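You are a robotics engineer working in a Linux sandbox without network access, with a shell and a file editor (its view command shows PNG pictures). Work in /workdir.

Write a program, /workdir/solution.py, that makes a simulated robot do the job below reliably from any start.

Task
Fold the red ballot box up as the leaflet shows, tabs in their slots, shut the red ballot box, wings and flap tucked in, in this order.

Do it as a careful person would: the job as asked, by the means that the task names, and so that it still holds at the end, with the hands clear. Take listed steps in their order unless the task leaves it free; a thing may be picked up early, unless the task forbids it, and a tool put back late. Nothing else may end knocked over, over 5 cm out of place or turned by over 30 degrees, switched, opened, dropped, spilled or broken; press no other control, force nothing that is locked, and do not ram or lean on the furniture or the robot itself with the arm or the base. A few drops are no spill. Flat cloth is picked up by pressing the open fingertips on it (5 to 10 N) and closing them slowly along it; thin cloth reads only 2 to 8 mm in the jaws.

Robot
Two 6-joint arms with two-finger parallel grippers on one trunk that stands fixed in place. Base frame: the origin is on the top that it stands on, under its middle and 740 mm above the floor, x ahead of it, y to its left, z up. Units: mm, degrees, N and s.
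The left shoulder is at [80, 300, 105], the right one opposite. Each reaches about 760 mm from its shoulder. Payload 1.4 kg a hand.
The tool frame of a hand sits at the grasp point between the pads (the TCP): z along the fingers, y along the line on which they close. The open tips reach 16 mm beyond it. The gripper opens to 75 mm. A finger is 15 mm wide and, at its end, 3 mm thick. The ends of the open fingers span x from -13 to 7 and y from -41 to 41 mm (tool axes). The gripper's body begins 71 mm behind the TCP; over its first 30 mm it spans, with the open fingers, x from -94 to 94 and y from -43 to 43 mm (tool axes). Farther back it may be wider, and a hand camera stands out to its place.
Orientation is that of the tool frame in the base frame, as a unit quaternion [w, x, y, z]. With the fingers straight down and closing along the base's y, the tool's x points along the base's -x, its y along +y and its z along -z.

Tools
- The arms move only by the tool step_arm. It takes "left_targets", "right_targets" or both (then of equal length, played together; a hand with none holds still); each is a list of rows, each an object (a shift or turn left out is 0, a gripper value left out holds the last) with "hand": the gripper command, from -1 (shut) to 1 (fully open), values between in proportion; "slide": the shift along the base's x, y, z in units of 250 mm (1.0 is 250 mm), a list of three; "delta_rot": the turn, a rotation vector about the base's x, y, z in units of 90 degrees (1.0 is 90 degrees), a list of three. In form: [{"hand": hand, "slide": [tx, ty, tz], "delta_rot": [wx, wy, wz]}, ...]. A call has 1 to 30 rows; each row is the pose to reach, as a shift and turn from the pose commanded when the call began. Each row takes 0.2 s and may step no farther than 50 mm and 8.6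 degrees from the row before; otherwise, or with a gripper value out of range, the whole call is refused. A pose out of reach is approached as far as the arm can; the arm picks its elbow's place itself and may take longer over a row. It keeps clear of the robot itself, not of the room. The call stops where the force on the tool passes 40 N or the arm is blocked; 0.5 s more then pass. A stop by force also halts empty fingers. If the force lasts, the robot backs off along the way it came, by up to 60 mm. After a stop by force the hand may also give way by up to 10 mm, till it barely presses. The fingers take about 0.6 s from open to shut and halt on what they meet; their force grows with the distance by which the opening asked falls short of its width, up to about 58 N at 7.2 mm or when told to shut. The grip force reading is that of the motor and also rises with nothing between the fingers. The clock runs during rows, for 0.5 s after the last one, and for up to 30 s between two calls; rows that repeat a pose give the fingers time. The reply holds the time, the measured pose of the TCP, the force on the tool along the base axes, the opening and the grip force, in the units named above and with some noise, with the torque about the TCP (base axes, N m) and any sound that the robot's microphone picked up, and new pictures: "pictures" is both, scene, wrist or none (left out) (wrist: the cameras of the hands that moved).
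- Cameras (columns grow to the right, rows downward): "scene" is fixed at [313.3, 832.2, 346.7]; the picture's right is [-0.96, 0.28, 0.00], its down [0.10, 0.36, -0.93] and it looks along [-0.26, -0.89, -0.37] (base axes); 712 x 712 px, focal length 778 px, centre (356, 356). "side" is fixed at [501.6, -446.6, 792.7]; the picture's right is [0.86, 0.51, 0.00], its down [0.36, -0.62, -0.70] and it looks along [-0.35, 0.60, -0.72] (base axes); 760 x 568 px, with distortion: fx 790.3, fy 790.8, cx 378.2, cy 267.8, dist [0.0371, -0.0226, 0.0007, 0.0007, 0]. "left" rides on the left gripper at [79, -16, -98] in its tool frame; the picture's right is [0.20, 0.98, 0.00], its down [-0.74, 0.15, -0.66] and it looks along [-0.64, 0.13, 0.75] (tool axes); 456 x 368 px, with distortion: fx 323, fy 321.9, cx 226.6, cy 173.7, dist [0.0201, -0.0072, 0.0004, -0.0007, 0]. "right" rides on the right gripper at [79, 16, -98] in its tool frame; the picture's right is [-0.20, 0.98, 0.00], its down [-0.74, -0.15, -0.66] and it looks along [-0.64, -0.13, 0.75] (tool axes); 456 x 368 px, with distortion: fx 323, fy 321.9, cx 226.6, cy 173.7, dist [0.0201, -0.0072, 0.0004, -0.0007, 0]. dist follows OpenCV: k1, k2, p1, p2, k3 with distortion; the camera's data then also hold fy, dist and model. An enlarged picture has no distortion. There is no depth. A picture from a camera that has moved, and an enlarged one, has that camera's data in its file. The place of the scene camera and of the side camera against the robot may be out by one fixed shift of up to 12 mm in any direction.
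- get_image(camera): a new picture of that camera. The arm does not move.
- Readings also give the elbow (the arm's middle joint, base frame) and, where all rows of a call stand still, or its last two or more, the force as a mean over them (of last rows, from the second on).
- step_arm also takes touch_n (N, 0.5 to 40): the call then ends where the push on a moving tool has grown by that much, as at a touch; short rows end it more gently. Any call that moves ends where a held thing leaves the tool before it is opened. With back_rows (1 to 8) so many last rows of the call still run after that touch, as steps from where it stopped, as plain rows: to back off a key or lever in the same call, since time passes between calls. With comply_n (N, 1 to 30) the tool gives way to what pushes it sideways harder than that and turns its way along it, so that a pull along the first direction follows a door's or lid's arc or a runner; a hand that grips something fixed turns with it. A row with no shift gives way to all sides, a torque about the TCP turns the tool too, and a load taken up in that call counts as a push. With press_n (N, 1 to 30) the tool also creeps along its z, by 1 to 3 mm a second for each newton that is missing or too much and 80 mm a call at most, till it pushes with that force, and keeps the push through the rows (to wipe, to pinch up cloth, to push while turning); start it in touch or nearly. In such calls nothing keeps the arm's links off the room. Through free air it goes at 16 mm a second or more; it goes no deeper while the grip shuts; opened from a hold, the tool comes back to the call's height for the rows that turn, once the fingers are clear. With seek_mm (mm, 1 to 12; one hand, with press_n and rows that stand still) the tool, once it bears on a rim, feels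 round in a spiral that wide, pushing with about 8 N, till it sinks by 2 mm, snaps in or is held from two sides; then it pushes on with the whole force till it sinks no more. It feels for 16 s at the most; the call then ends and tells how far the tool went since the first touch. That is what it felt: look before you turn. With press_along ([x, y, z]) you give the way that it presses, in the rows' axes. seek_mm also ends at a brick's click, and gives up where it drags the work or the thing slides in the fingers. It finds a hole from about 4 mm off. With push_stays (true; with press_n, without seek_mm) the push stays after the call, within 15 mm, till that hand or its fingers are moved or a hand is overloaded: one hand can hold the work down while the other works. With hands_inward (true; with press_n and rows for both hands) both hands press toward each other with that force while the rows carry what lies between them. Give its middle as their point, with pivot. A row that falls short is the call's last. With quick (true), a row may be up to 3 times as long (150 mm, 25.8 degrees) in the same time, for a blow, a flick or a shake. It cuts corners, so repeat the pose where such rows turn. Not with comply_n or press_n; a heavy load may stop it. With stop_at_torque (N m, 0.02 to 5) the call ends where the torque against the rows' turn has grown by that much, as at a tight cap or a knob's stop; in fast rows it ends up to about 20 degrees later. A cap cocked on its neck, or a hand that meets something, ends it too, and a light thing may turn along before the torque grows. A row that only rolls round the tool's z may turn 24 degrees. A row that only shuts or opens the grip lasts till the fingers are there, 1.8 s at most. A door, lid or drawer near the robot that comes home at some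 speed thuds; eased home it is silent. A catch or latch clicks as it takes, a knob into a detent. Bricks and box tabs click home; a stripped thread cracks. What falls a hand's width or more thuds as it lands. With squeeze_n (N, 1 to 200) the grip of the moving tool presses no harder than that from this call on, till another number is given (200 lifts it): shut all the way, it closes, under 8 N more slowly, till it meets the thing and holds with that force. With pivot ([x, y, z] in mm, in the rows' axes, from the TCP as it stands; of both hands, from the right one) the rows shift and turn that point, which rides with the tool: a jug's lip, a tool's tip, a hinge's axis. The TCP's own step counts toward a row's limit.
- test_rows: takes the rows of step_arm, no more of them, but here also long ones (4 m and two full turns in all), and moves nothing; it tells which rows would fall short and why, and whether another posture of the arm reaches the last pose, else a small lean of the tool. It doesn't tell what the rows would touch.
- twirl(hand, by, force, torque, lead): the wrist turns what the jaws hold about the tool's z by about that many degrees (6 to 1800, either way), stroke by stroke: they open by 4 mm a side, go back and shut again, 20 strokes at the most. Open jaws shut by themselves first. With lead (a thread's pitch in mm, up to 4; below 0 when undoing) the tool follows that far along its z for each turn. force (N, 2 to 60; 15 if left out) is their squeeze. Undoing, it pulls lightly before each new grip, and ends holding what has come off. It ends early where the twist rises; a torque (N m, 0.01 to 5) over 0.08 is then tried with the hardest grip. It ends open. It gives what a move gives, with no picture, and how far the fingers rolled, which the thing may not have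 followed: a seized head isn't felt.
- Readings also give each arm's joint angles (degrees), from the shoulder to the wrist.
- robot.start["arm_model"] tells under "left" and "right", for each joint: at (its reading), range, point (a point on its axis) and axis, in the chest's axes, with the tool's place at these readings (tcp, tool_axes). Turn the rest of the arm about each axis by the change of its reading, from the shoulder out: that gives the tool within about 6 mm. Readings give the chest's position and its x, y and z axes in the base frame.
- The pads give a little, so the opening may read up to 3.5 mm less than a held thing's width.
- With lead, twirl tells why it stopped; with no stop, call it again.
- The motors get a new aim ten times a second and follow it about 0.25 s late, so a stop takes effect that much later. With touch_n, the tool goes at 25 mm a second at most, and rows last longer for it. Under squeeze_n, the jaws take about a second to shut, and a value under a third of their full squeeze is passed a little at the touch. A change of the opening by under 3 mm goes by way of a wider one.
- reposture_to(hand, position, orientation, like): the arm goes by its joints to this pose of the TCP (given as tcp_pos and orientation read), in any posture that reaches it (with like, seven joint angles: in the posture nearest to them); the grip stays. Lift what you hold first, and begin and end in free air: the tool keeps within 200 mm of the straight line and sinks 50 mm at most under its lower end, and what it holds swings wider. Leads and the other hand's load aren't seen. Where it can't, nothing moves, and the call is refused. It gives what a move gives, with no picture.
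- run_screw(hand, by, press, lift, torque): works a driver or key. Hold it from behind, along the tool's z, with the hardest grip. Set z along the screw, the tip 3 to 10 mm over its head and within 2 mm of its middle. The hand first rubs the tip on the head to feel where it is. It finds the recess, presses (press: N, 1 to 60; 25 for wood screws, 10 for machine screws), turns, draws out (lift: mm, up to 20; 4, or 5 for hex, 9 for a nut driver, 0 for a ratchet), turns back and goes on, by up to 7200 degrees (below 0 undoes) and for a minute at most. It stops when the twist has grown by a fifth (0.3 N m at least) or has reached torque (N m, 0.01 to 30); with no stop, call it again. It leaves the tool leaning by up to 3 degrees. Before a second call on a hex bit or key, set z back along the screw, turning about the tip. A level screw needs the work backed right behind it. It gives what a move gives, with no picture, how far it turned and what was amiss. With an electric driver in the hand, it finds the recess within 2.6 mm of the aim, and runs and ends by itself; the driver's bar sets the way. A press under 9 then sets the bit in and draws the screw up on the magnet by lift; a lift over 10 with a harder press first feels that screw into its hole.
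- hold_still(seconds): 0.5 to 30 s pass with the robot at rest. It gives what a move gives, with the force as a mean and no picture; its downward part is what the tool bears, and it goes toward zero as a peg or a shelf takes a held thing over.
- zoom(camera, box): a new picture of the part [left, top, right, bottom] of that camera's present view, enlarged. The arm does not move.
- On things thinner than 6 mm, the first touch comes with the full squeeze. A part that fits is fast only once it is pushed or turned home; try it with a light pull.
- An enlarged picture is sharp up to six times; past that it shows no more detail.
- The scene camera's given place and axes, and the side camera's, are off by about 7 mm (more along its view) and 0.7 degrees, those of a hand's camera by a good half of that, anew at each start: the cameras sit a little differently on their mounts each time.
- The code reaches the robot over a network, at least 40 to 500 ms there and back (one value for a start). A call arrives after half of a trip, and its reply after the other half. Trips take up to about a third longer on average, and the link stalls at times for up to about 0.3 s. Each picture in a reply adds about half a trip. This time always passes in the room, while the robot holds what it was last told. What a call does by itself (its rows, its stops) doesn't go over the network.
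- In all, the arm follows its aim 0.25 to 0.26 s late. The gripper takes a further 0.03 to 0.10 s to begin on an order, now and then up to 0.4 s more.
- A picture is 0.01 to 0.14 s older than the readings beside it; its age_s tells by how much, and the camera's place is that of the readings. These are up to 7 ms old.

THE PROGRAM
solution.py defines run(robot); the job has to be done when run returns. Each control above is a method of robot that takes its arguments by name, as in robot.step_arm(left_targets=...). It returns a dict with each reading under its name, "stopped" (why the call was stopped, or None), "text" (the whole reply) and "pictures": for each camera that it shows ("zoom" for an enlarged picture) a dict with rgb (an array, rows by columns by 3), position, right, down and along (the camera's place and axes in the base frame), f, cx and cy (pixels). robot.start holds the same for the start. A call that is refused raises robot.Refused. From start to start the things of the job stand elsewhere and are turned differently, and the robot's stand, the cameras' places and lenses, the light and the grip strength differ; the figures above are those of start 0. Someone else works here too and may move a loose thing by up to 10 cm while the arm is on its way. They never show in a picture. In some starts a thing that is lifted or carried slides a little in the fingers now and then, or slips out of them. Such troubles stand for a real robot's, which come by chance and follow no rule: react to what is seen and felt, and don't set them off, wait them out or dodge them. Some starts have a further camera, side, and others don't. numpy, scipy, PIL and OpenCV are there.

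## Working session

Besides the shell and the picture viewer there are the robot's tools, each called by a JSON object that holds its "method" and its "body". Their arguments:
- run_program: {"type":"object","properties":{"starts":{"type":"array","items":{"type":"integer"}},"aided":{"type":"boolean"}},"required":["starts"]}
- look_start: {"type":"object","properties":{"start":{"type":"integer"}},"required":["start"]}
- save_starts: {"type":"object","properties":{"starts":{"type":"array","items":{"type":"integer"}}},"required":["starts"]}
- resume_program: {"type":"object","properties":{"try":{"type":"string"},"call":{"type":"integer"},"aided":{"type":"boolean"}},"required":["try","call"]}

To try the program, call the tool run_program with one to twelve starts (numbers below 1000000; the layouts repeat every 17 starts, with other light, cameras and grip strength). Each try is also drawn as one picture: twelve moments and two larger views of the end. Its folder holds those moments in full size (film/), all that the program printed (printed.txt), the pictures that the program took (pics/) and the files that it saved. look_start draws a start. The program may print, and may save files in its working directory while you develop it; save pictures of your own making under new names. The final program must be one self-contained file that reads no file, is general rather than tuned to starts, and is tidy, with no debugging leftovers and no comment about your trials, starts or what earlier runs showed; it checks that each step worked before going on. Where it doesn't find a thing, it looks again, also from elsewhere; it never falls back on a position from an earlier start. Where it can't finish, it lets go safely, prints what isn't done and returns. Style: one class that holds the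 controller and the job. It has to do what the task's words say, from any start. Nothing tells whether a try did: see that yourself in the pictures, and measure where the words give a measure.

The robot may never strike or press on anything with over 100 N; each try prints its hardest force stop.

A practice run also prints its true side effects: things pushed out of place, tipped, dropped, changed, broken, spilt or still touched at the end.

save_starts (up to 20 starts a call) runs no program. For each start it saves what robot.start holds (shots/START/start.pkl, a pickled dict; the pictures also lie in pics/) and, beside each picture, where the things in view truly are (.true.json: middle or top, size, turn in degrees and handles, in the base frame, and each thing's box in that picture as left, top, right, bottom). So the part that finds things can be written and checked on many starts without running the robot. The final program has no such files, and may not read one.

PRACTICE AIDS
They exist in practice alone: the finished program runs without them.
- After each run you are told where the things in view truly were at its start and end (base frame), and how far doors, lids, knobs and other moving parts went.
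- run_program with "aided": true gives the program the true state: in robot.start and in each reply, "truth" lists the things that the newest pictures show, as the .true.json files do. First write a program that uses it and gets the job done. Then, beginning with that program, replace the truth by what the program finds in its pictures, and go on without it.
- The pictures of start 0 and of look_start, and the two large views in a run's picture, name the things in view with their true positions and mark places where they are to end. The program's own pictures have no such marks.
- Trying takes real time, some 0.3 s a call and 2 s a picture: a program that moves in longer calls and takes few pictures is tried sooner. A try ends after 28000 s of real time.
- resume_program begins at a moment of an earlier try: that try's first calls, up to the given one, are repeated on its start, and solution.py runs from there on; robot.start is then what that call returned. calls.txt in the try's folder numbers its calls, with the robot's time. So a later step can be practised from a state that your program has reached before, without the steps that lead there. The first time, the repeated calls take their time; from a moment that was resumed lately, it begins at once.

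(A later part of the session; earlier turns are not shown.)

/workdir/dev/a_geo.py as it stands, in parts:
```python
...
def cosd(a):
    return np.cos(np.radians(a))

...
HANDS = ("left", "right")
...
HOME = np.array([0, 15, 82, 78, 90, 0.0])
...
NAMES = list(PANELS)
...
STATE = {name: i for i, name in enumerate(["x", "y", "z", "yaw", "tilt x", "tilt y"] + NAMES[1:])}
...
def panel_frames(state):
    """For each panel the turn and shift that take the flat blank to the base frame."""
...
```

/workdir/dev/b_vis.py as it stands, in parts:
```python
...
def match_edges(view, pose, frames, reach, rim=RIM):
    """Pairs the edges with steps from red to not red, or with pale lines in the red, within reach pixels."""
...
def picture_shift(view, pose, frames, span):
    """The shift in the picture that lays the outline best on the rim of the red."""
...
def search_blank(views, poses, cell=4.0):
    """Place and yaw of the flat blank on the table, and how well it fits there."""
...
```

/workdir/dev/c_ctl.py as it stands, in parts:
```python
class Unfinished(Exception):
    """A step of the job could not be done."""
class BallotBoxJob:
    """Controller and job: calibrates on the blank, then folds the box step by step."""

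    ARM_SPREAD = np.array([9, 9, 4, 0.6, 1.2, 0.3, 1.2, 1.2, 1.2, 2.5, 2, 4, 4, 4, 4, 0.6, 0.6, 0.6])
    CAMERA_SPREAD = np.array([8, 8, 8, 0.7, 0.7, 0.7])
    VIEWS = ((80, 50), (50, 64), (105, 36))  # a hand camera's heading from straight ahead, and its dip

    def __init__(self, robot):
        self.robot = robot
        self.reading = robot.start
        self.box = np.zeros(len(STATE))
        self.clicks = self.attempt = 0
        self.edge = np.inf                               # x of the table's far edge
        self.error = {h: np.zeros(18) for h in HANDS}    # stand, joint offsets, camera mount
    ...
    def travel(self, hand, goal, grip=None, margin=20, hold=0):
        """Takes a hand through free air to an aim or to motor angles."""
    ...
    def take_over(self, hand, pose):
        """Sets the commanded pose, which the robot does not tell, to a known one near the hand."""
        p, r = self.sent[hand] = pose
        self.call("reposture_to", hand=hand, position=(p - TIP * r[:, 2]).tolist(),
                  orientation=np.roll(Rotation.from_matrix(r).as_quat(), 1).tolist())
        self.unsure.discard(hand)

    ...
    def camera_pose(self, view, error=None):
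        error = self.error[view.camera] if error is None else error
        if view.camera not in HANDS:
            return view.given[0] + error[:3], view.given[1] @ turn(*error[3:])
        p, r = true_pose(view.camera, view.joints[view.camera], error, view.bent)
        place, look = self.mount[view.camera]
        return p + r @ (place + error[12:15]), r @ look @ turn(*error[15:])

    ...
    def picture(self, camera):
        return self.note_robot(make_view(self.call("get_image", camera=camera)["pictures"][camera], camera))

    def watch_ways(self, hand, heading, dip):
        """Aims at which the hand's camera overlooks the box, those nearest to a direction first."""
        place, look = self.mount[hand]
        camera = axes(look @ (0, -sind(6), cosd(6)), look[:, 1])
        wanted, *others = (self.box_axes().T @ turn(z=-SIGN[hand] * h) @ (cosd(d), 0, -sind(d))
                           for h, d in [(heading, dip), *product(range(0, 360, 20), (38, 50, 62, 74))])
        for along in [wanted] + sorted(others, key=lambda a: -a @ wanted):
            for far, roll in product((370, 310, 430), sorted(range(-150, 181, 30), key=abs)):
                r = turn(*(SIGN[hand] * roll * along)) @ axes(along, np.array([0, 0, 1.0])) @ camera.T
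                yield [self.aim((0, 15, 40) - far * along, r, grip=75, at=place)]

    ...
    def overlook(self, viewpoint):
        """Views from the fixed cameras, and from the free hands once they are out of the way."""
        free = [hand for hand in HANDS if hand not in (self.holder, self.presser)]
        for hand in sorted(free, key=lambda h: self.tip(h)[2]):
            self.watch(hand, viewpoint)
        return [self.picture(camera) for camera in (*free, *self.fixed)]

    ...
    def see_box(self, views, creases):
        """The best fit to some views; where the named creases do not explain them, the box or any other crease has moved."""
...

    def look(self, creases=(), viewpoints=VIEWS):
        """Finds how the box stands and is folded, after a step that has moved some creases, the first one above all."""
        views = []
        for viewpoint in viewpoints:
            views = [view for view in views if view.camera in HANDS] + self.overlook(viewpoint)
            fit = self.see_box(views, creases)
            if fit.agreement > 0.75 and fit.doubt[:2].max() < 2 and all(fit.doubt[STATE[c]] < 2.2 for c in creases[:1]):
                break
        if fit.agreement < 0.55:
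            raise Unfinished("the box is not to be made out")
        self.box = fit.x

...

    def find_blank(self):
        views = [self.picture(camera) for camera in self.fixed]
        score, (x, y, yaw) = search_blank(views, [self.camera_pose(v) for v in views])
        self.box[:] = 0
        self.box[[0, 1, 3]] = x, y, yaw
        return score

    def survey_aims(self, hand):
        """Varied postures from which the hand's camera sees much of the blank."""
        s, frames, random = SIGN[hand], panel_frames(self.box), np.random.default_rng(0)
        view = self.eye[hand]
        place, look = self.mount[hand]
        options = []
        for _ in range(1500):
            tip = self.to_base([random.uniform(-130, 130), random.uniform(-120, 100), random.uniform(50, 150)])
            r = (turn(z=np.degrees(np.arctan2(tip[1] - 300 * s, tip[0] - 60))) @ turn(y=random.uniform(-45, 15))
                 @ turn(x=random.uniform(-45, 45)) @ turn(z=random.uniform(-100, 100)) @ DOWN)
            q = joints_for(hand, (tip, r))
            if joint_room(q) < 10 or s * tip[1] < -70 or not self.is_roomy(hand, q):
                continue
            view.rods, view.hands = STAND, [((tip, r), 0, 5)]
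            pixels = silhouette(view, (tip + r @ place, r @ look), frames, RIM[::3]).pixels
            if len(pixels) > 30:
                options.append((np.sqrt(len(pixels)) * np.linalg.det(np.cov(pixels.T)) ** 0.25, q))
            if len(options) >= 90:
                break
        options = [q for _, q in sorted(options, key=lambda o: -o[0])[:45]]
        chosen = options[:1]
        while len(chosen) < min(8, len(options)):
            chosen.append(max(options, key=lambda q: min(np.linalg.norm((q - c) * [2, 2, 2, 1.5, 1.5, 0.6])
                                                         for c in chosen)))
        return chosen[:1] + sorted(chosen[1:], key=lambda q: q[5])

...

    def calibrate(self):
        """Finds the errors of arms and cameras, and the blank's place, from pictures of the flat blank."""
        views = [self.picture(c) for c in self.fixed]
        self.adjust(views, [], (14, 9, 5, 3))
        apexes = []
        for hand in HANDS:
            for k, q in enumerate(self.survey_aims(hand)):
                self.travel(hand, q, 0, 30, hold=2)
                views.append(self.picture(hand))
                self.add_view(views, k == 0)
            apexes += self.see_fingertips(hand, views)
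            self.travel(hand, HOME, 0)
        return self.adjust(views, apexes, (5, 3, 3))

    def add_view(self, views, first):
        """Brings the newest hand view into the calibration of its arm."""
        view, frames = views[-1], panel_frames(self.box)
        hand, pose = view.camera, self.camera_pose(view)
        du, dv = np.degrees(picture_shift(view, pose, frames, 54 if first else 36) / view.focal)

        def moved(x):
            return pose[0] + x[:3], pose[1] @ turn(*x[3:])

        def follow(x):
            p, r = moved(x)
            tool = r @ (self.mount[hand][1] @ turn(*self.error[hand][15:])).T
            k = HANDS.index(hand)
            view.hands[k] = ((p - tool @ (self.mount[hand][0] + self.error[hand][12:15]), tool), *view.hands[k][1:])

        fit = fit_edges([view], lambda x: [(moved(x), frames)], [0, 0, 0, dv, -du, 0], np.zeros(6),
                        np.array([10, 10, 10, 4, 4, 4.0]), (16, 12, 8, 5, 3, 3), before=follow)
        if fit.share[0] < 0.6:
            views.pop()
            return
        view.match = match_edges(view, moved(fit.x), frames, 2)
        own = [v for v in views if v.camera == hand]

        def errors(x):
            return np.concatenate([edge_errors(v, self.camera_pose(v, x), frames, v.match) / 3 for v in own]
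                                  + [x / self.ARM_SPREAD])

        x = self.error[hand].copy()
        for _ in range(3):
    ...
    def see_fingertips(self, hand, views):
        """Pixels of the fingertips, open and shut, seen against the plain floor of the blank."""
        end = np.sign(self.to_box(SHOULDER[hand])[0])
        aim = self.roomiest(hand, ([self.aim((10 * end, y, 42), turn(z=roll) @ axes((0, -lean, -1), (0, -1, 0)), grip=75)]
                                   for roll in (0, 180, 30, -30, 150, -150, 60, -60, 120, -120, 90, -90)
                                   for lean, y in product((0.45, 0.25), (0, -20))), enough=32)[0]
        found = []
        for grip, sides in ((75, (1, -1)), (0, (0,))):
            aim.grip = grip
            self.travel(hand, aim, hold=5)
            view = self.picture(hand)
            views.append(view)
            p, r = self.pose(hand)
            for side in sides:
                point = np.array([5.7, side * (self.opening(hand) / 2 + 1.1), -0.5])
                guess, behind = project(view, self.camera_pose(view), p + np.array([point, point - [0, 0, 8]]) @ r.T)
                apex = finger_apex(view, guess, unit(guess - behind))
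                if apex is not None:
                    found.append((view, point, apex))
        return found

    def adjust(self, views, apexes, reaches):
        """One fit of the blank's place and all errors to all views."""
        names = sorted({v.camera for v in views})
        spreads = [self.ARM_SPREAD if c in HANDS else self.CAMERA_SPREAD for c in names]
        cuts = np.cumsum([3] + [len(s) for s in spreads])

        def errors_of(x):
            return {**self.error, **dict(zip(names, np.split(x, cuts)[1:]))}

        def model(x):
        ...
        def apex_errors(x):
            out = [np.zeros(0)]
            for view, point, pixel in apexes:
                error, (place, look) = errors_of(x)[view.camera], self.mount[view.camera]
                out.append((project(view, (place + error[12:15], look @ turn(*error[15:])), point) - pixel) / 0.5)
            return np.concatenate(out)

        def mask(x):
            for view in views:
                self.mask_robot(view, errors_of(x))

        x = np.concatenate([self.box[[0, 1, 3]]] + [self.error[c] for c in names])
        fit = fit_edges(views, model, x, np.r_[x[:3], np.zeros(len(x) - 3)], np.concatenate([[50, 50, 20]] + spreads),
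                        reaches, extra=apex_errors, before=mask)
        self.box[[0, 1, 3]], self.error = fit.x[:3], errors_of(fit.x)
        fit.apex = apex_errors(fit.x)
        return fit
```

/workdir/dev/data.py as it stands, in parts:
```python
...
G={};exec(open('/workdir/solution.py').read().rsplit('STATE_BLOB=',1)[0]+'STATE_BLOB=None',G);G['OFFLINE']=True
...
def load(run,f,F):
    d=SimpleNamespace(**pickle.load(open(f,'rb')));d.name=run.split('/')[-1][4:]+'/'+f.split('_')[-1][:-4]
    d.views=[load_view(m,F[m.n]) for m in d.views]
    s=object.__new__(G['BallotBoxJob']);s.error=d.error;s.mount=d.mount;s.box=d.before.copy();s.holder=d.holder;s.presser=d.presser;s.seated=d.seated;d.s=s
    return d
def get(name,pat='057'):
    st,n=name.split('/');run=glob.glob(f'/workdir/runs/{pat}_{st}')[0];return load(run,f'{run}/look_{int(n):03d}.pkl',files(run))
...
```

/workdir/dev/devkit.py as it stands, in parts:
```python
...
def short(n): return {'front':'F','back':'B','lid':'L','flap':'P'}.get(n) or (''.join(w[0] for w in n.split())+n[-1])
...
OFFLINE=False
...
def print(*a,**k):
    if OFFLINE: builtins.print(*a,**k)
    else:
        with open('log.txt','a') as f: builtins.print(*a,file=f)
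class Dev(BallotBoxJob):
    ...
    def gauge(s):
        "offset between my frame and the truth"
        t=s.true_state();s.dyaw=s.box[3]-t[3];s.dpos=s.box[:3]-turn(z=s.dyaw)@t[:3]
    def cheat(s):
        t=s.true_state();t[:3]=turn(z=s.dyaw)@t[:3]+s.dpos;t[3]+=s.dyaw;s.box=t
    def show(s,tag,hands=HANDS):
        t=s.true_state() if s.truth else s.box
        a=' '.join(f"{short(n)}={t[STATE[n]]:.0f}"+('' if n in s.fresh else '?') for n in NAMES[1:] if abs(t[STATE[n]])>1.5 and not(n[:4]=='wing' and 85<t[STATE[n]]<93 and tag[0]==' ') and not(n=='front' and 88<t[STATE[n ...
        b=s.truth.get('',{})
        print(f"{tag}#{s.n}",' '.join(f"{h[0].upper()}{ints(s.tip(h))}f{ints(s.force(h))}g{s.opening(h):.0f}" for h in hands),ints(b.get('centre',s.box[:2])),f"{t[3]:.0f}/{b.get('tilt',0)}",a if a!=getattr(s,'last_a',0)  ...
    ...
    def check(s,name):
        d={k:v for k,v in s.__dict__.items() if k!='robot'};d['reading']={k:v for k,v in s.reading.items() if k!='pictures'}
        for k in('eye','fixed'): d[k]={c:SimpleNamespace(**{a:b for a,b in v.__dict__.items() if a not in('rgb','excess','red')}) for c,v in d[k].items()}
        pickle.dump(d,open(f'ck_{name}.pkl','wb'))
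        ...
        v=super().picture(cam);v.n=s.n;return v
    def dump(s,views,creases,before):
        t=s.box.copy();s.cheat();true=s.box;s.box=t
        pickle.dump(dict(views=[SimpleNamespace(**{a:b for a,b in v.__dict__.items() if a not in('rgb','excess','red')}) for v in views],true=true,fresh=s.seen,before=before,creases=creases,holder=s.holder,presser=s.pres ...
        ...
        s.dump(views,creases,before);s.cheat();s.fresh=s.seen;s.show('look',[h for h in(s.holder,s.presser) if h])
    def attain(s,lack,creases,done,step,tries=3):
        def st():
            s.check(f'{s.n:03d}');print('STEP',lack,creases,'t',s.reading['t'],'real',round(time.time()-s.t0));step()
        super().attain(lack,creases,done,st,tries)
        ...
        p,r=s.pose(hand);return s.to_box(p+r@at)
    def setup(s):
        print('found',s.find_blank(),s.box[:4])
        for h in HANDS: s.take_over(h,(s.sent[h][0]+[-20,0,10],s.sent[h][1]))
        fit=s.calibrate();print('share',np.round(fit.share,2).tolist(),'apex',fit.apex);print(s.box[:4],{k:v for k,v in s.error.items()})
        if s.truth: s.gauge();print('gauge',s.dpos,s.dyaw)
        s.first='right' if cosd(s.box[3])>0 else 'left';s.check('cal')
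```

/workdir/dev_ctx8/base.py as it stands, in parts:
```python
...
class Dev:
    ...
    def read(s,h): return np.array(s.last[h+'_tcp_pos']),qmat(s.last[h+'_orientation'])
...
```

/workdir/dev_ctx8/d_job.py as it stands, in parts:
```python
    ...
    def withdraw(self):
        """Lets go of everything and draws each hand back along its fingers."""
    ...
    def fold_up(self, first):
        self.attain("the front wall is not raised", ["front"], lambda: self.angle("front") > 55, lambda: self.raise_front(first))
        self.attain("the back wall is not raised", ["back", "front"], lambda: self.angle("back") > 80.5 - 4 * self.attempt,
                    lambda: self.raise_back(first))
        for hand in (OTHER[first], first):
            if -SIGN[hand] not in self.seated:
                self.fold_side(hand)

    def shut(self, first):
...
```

View /workdir/pics/m.png

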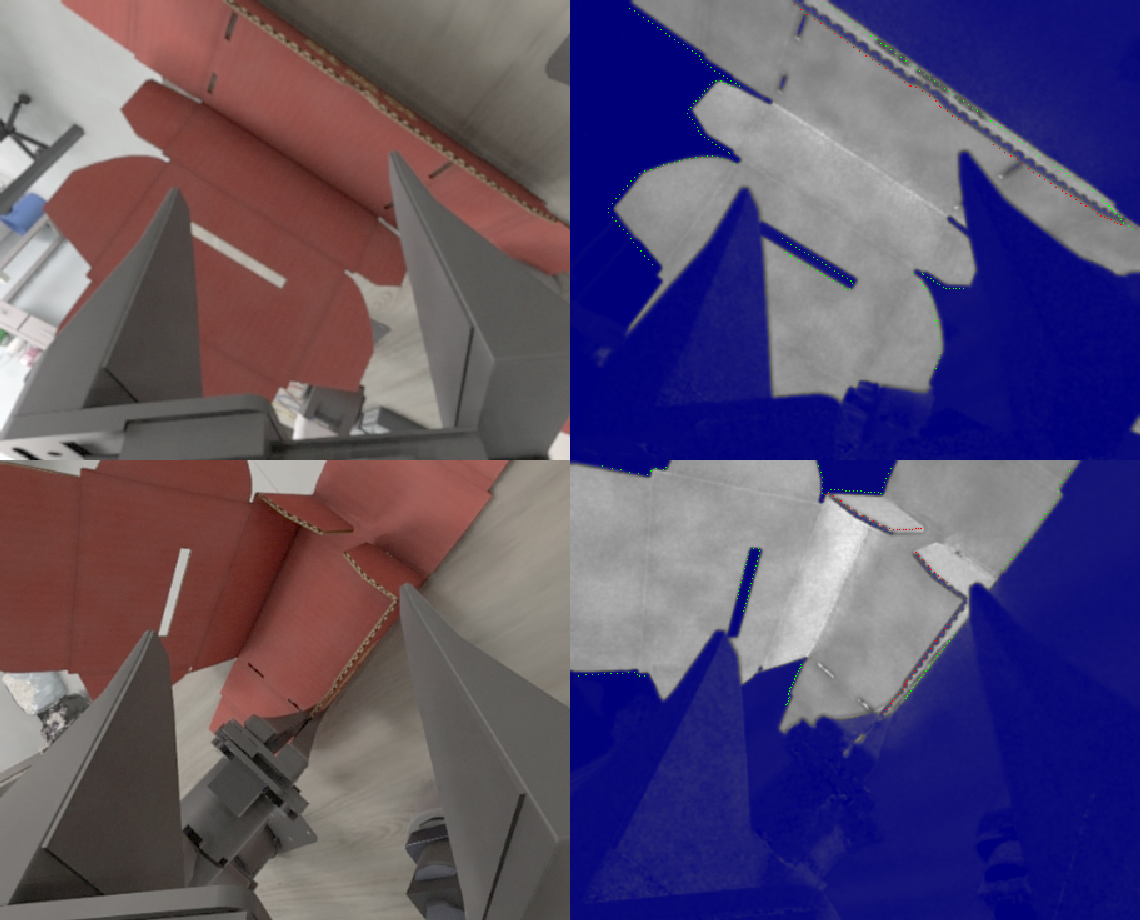

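```bash
cd /workdir && python3 - <<'EOF'
p='dev/c_ctl.py';s=open(p).read()
s=s.replace("VIEWS = ((80, 50), (50, 64), (105, 36))","VIEWS = ((80, 50), (50, 64), (92, 22))")
s=s.replace("(38, 50, 62, 74))])","(26, 38, 50, 62, 74))])")
s=s.replace("def look(self, creases=(), viewpoints=VIEWS):","def look(self, creases=()):")
s=s.replace('''        for viewpoint in viewpoints:
''','''        for viewpoint in self.VIEWS[::-1 if "lid" in creases[:1] else 1]:
''')
a=s.index('    def find_blank(self');b=s.index('    def survey_aims(')
s=s[:a]+'''    def find_blank(self):
        """Finds the flat blank with the fixed cameras; failing that, with the hands' cameras too."""
        for viewpoint in (None, *self.VIEWS):
            views = self.overlook(viewpoint) if viewpoint else [self.picture(camera) for camera in self.fixed]
            score, (x, y, yaw) = search_blank(views, [self.camera_pose(v) for v in views])
            self.box[[0, 1, 3]] = (x, y, yaw) if score > 0.4 else (200, 0, 90)
            if score > 0.4:
                return
        raise Unfinished("the blank is nowhere to be seen")

    def lies_still(self):
        """Whether the fixed cameras still show the blank where it was."""
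        views, frames = [self.picture(camera) for camera in self.fixed], panel_frames(self.box)
        matches = [match_edges(view, self.camera_pose(view), frames, 3) for view in views]
        return sum((abs(m.offset) < 1.5).sum() for m in matches) > 0.6 * sum(len(m.sought) for m in matches)

'''+s[b:]
a=s.index('    def calibrate(self');b=s.index('    def add_view(')
s=s[:a]+'''    def calibrate(self):
        """Finds the errors of arms and cameras, and the blank's place, from pictures of the flat blank."""
        for hand in HANDS:
            self.take_over(hand, (self.sent[hand][0] + [-20, 0, 10], self.sent[hand][1]))
        for _ in range(4):
            self.error = {name: 0 * error for name, error in self.error.items()}
            self.find_blank()
            views, apexes = [self.picture(camera) for camera in self.fixed], []
            self.adjust(views, [], (14, 9, 5, 3))
            if all(self.survey(hand, views, apexes) for hand in HANDS) and np.median(self.adjust(views, apexes, (5, 3, 3))) > 0.7:
                return
        raise Unfinished("the arms could not be calibrated on the blank")

    def survey(self, hand, views, apexes):
        """Gathers a hand's views of the blank and of its own fingertips; tells whether they can be used."""
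        for q in self.survey_aims(hand):
            with suppress(Unfinished):
                self.travel(hand, q, 0, 30, hold=2)
                self.add_view(views, self.picture(hand))
        enough = sum(view.camera == hand for view in views) > 3
        if enough:
            with suppress(Unfinished):
                apexes += self.see_fingertips(hand, views)
        self.travel(hand, HOME, 0)
        return enough and self.lies_still()

'''+s[b:]
s=s.replace('''    def add_view(self, views, first):
        """Brings the newest hand view into the calibration of its arm."""
        view, frames = views[-1], panel_frames(self.box)
        hand, pose = view.camera, self.camera_pose(view)
        du, dv = np.degrees(picture_shift(view, pose, frames, 54 if first else 36) / view.focal)
''','''    def add_view(self, views, view):
        """Brings a hand's view into the calibration of its arm."""
        hand, pose, frames = view.camera, self.camera_pose(view), panel_frames(self.box)
        du, dv = np.degrees(picture_shift(view, pose, frames, 36 if self.error[hand].any() else 54) / view.focal)
''')
s=s.replace('''            views.pop()
            return
        view.match''','''            return
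        views.append(view)
        view.match''')
s=s.replace('''        fit.apex = apex_errors(fit.x)
        return fit
''','''        return fit.share
''').replace('''"""One fit of the blank's place and all errors to all views."""''','''"""One fit of the blank's place and all errors to all views; gives the share of the outline found in each."""''')
open(p,'w').write(s)

p='dev/d_job.py';s=open(p).read()
s=s.replace('''["back", "front"], lambda''','''["back", "front", "lid", "back ear+", "back ear-"],
                    lambda''')
s+='''
    def work(self):
        try:
            self.calibrate()
            first = "right" if cosd(self.box[3]) > 0 else "left"
            self.fold_up(first)
            self.shut(first)
        except Unfinished as trouble:
            self.withdraw()
            print(f"Not done: {trouble}.")
'''
open(p,'w').write(s)

p='dev/devkit.py';s=open(p).read()
a=s.index('    def dump(s');b=s.index('    def attain(s')
s=s[:a]+'''    def see_box(s,views,creases):
        s.views=views;s.fit=super().see_box(views,creases);s.nsee+=1;return s.fit
    def look(s,creases=()):
        if OFFLINE: s.overlook(s.VIEWS[-1 if 'lid' in creases[:1] else 0]);return
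        s.seen=set();before=s.box.copy();s.nsee=0;t0=time.time()
        try: super().look(creases)
        finally:
            if s.nsee:
                f=s.fit;true=None;err=''
                if s.truth:
                    t=s.box.copy();s.box=f.x.copy();s.cheat();true=s.box;s.box=t;e=f.x-true;e[3]=(e[3]+180)%360-180
                    for end in '+-': e[STATE['top'+end]]+=e[STATE['inner'+end]];e[STATE['inner'+end]]=0
                    err=' '.join(f'{short(n) if n in NAMES else n}{e[i]:+.0f}' for n,i in STATE.items() if abs(e[i])>(1.5 if n=='yaw' else 3))
                    s.fresh=s.seen;s.show('look',[h for h in(s.holder,s.presser) if h])
                else: print(f'look#{s.n}',' '.join(f'{short(n) if n in NAMES else n}={f.x[i]:.0f}' for n,i in STATE.items() if abs(f.x[i])>3))
                print(f' see x{s.nsee} ag{f.agreement:.2f} least{f.least:.2f} {time.time()-t0:.0f}s',('ERR '+err) if err else '')
                pickle.dump(dict(views=[SimpleNamespace(**{a:b for a,b in v.__dict__.items() if a not in('rgb','excess','red','votes')}) for v in s.views],true=true,found=f.x,fresh=s.seen,before=before,creases=creases,holder=s.holder,presser=s.presser,tilt=s.truth.get('',{}).get('tilt',0),error=s.error,mount=s.mount,seated=set(s.seated)),open(f'look_{s.n:03d}.pkl','wb'))
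'''+s[b:]
s=s.replace("if k!='robot'}","if k not in('robot','views','fit')}")
a=s.index('    def setup(s')
s=s[:a]+'''    def lies_still(s):
        r=super().lies_still();print('still',r,s.n,s.truth.get('',{}).get('centre'));return r
    def find_blank(s):
        super().find_blank();print('found',s.box[:4],s.truth.get('',{}).get('centre'),list(s.fixed))
    def adjust(s,views,apexes,reaches):
        r=super().adjust(views,apexes,reaches);print('share',np.round(r,2).tolist(),'apexes',len(apexes));return r
    def setup(s):
        s.calibrate();print(s.box[:4],{k:v for k,v in s.error.items()})
        if s.truth: s.gauge();print('gauge',s.dpos,s.dyaw)
        s.first='right' if cosd(s.box[3])>0 else 'left';s.check('cal')
'''
open(p,'w').write(s)
EOF
sed -n '/def fold_up/,/for hand/p' dev/d_job.py; cat dev/off.py | head -40; ./mk; cat > /tmp/t11.py <<'EOF'
import sys;sys.path.insert(0,'/workdir/dev')
from data import *
for k in range(17):
    st=pickle.load(open(f'/workdir/shots/{k}/start.pkl','rb'))
    class R:
        start=st
        def get_image(s,camera): return dict(pictures=st['pictures'],text='')
    s=G['BallotBoxJob'](R());V=[s.picture(c) for c in s.fixed];sc,p=search_blank(V,[s.camera_pose(v) for v in V]);s.box[[0,1,3]]=p
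    sh=s.adjust(V,[],(14,9,5,3));fr=panel_frames(s.box);M=[match_edges(v,s.camera_pose(v),fr,3) for v in V]
    a=sum((abs(m.offset)<1.5).sum() for m in M)/sum(len(m.sought) for m in M);s.box[:2]+=3;fr=panel_frames(s.box);M=[match_edges(v,s.camera_pose(v),fr,3) for v in V]
    print(k,len(V),f'{sc:.2f}',np.round(sh,2).tolist(),f'{a:.2f} moved {sum((abs(m.offset)<1.5).sum() for m in M)/sum(len(m.sought) for m in M):.2f}',end=' | ')
EOF
python3 /tmp/t11.py
```

```text
    def fold_up(self, first):
        self.attain("the front wall is not raised", ["front"], lambda: self.angle("front") > 55, lambda: self.raise_front(first))
        self.attain("the back wall is not raised", ["back", "front", "lid", "back ear+", "back ear-"],
                    lambda: self.angle("back") > 80.5 - 4 * self.attempt,
                    lambda: self.raise_back(first))
        for hand in (OTHER[first], first):
"offline run of the built solution.py on an ideal robot (needs a checkpoint blob); args: layout [edge]"
import sys,numpy as np
G={};exec(open('/workdir/solution.py').read(),G)
from scipy.spatial.transform import Rotation
D=G['Dev'];G['OFFLINE']=True
L=[(216,196,118),(133,-30,78),(182,-31,110),(138,46,86),(127,11,-83),(218,98,114),(186,63,111),(189,48,68),(216,-7,73),(214,124,72),(173,-49,54),(186,17,80),(155,-46,103),(164,-16,77),(164,55,109),(158,-35,79),(167,83,89)]
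def call(s,control,**a):
    s.n+=1;r=dict(s.reading);r.update(text='',stopped=None);s.clicks=2
    if control=='step_arm': r['t']+=.5+.2*len(list(a.values())[0])
    for h in G['HANDS']:
        p,R=s.sent[h]
        if getattr(s,'want',{}).get(h) is not None:
            pose,load=s.want[h];q=G['motor_angles'](h,pose,s.error[h])+G['FLEX']*G['torques'](h,G['motor_angles'](h,pose,s.error[h]),*load);p,R=G['chain'](h,q)[0]
        r[h+'_tcp_pos']=p-16*R[:,2];r[h+'_orientation']=np.roll(Rotation.from_matrix(R).as_quat(),1);r[h+'_gripper_width']=max(s.grip[h],2.5)
    s.reading=r;return r
D.call=call;D.force=lambda s,h:np.array([0,0,9.]);D.close=D.snap=D.show=D.picture=D.cheat=D.check=lambda *a,**k:None
old,oldt,oldi=D.move,D.travel,D.__init__
def move(s,*a,**k):
    s.want=getattr(s,'want',{})
    for h in G['HANDS']:
        if h in k: w=k[h][-1] if isinstance(k[h],list) else k[h];s.want[h]=(w.pose,w.load)
    old(s,*a,**k)
def travel(s,h,*a,**k):
    s.want=getattr(s,'want',{});s.want[h]=None;oldt(s,h,*a,**k)
def init(s,r):
    oldi(s,r)
    if len(sys.argv)>1: s.box[[0,1,3]]=L[int(sys.argv[1])];s.error={k:0*v for k,v in s.error.items()}
D.move=move;D.travel=travel;D.__init__=init
def edge(s): s.edge=float(sys.argv[2]) if len(sys.argv)>2 else 300
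D.find_table_edge=edge
class R: start={}
G['run'](R())
0 2 1.10 [0.85, 0.98] 0.92 moved 0.25 | 1 2 1.08 [0.99, 0.9] 0.95 moved 0.41 | 2 2 1.01 [0.87, 0.98] 0.92 moved 0.36 | 3 2 0.95 [0.98, 0.98] 0.98 moved 0.38 | 4 2 1.07 [0.83, 0.95] 0.89 moved 0.33 | 5 2 1.05 [0.81, 0.97] 0.89 moved 0.30 | 6 2 1.06 [0.79, 0.98] 0.89 moved 0.35 | 7 2 0.93 [0.86, 0.99] 0.91 moved 0.58 | 8 2 0.85 [0.86, 0.98] 0.92 moved 0.64 | 9 2 1.00 [0.94, 0.98] 0.94 moved 0.47 | 10 2 0.84 [0.86, 0.87] 0.85 moved 0.59 | 11 2 1.02 [0.85, 0.97] 0.92 moved 0.31 | 12 2 0.97 [0.98, 0.97] 0.97 moved 0.34 | 13 2 1.06 [0.97, 1.0] 0.98 moved 0.38 | 14 2 1.01 [0.88, 0.98] 0.94 moved 0.20 | 15 2 1.00 [0.86, 0.98] 0.91 moved 0.36 | 16 2 0.90 [0.86, 0.99] 0.92 moved 0.19 | 
```

```bash
cd /workdir && sed -i 's/sum() for m in matches) > 0.6 \* sum/sum() for m in matches) > 0.7 * sum/' dev/c_ctl.py && ./mk 014_start11 cal && timeout 200 python3 dev/off.py 5 | tail -3; ./mk
```

```text
/workdir/runs/014_start11/ck_cal.pkl call 50
STEP the lid is not shut ['lid', 'flap'] t 700.7999999999993 real 27
DONE
DONE n 354 t 724.2999999999992 real 28
```

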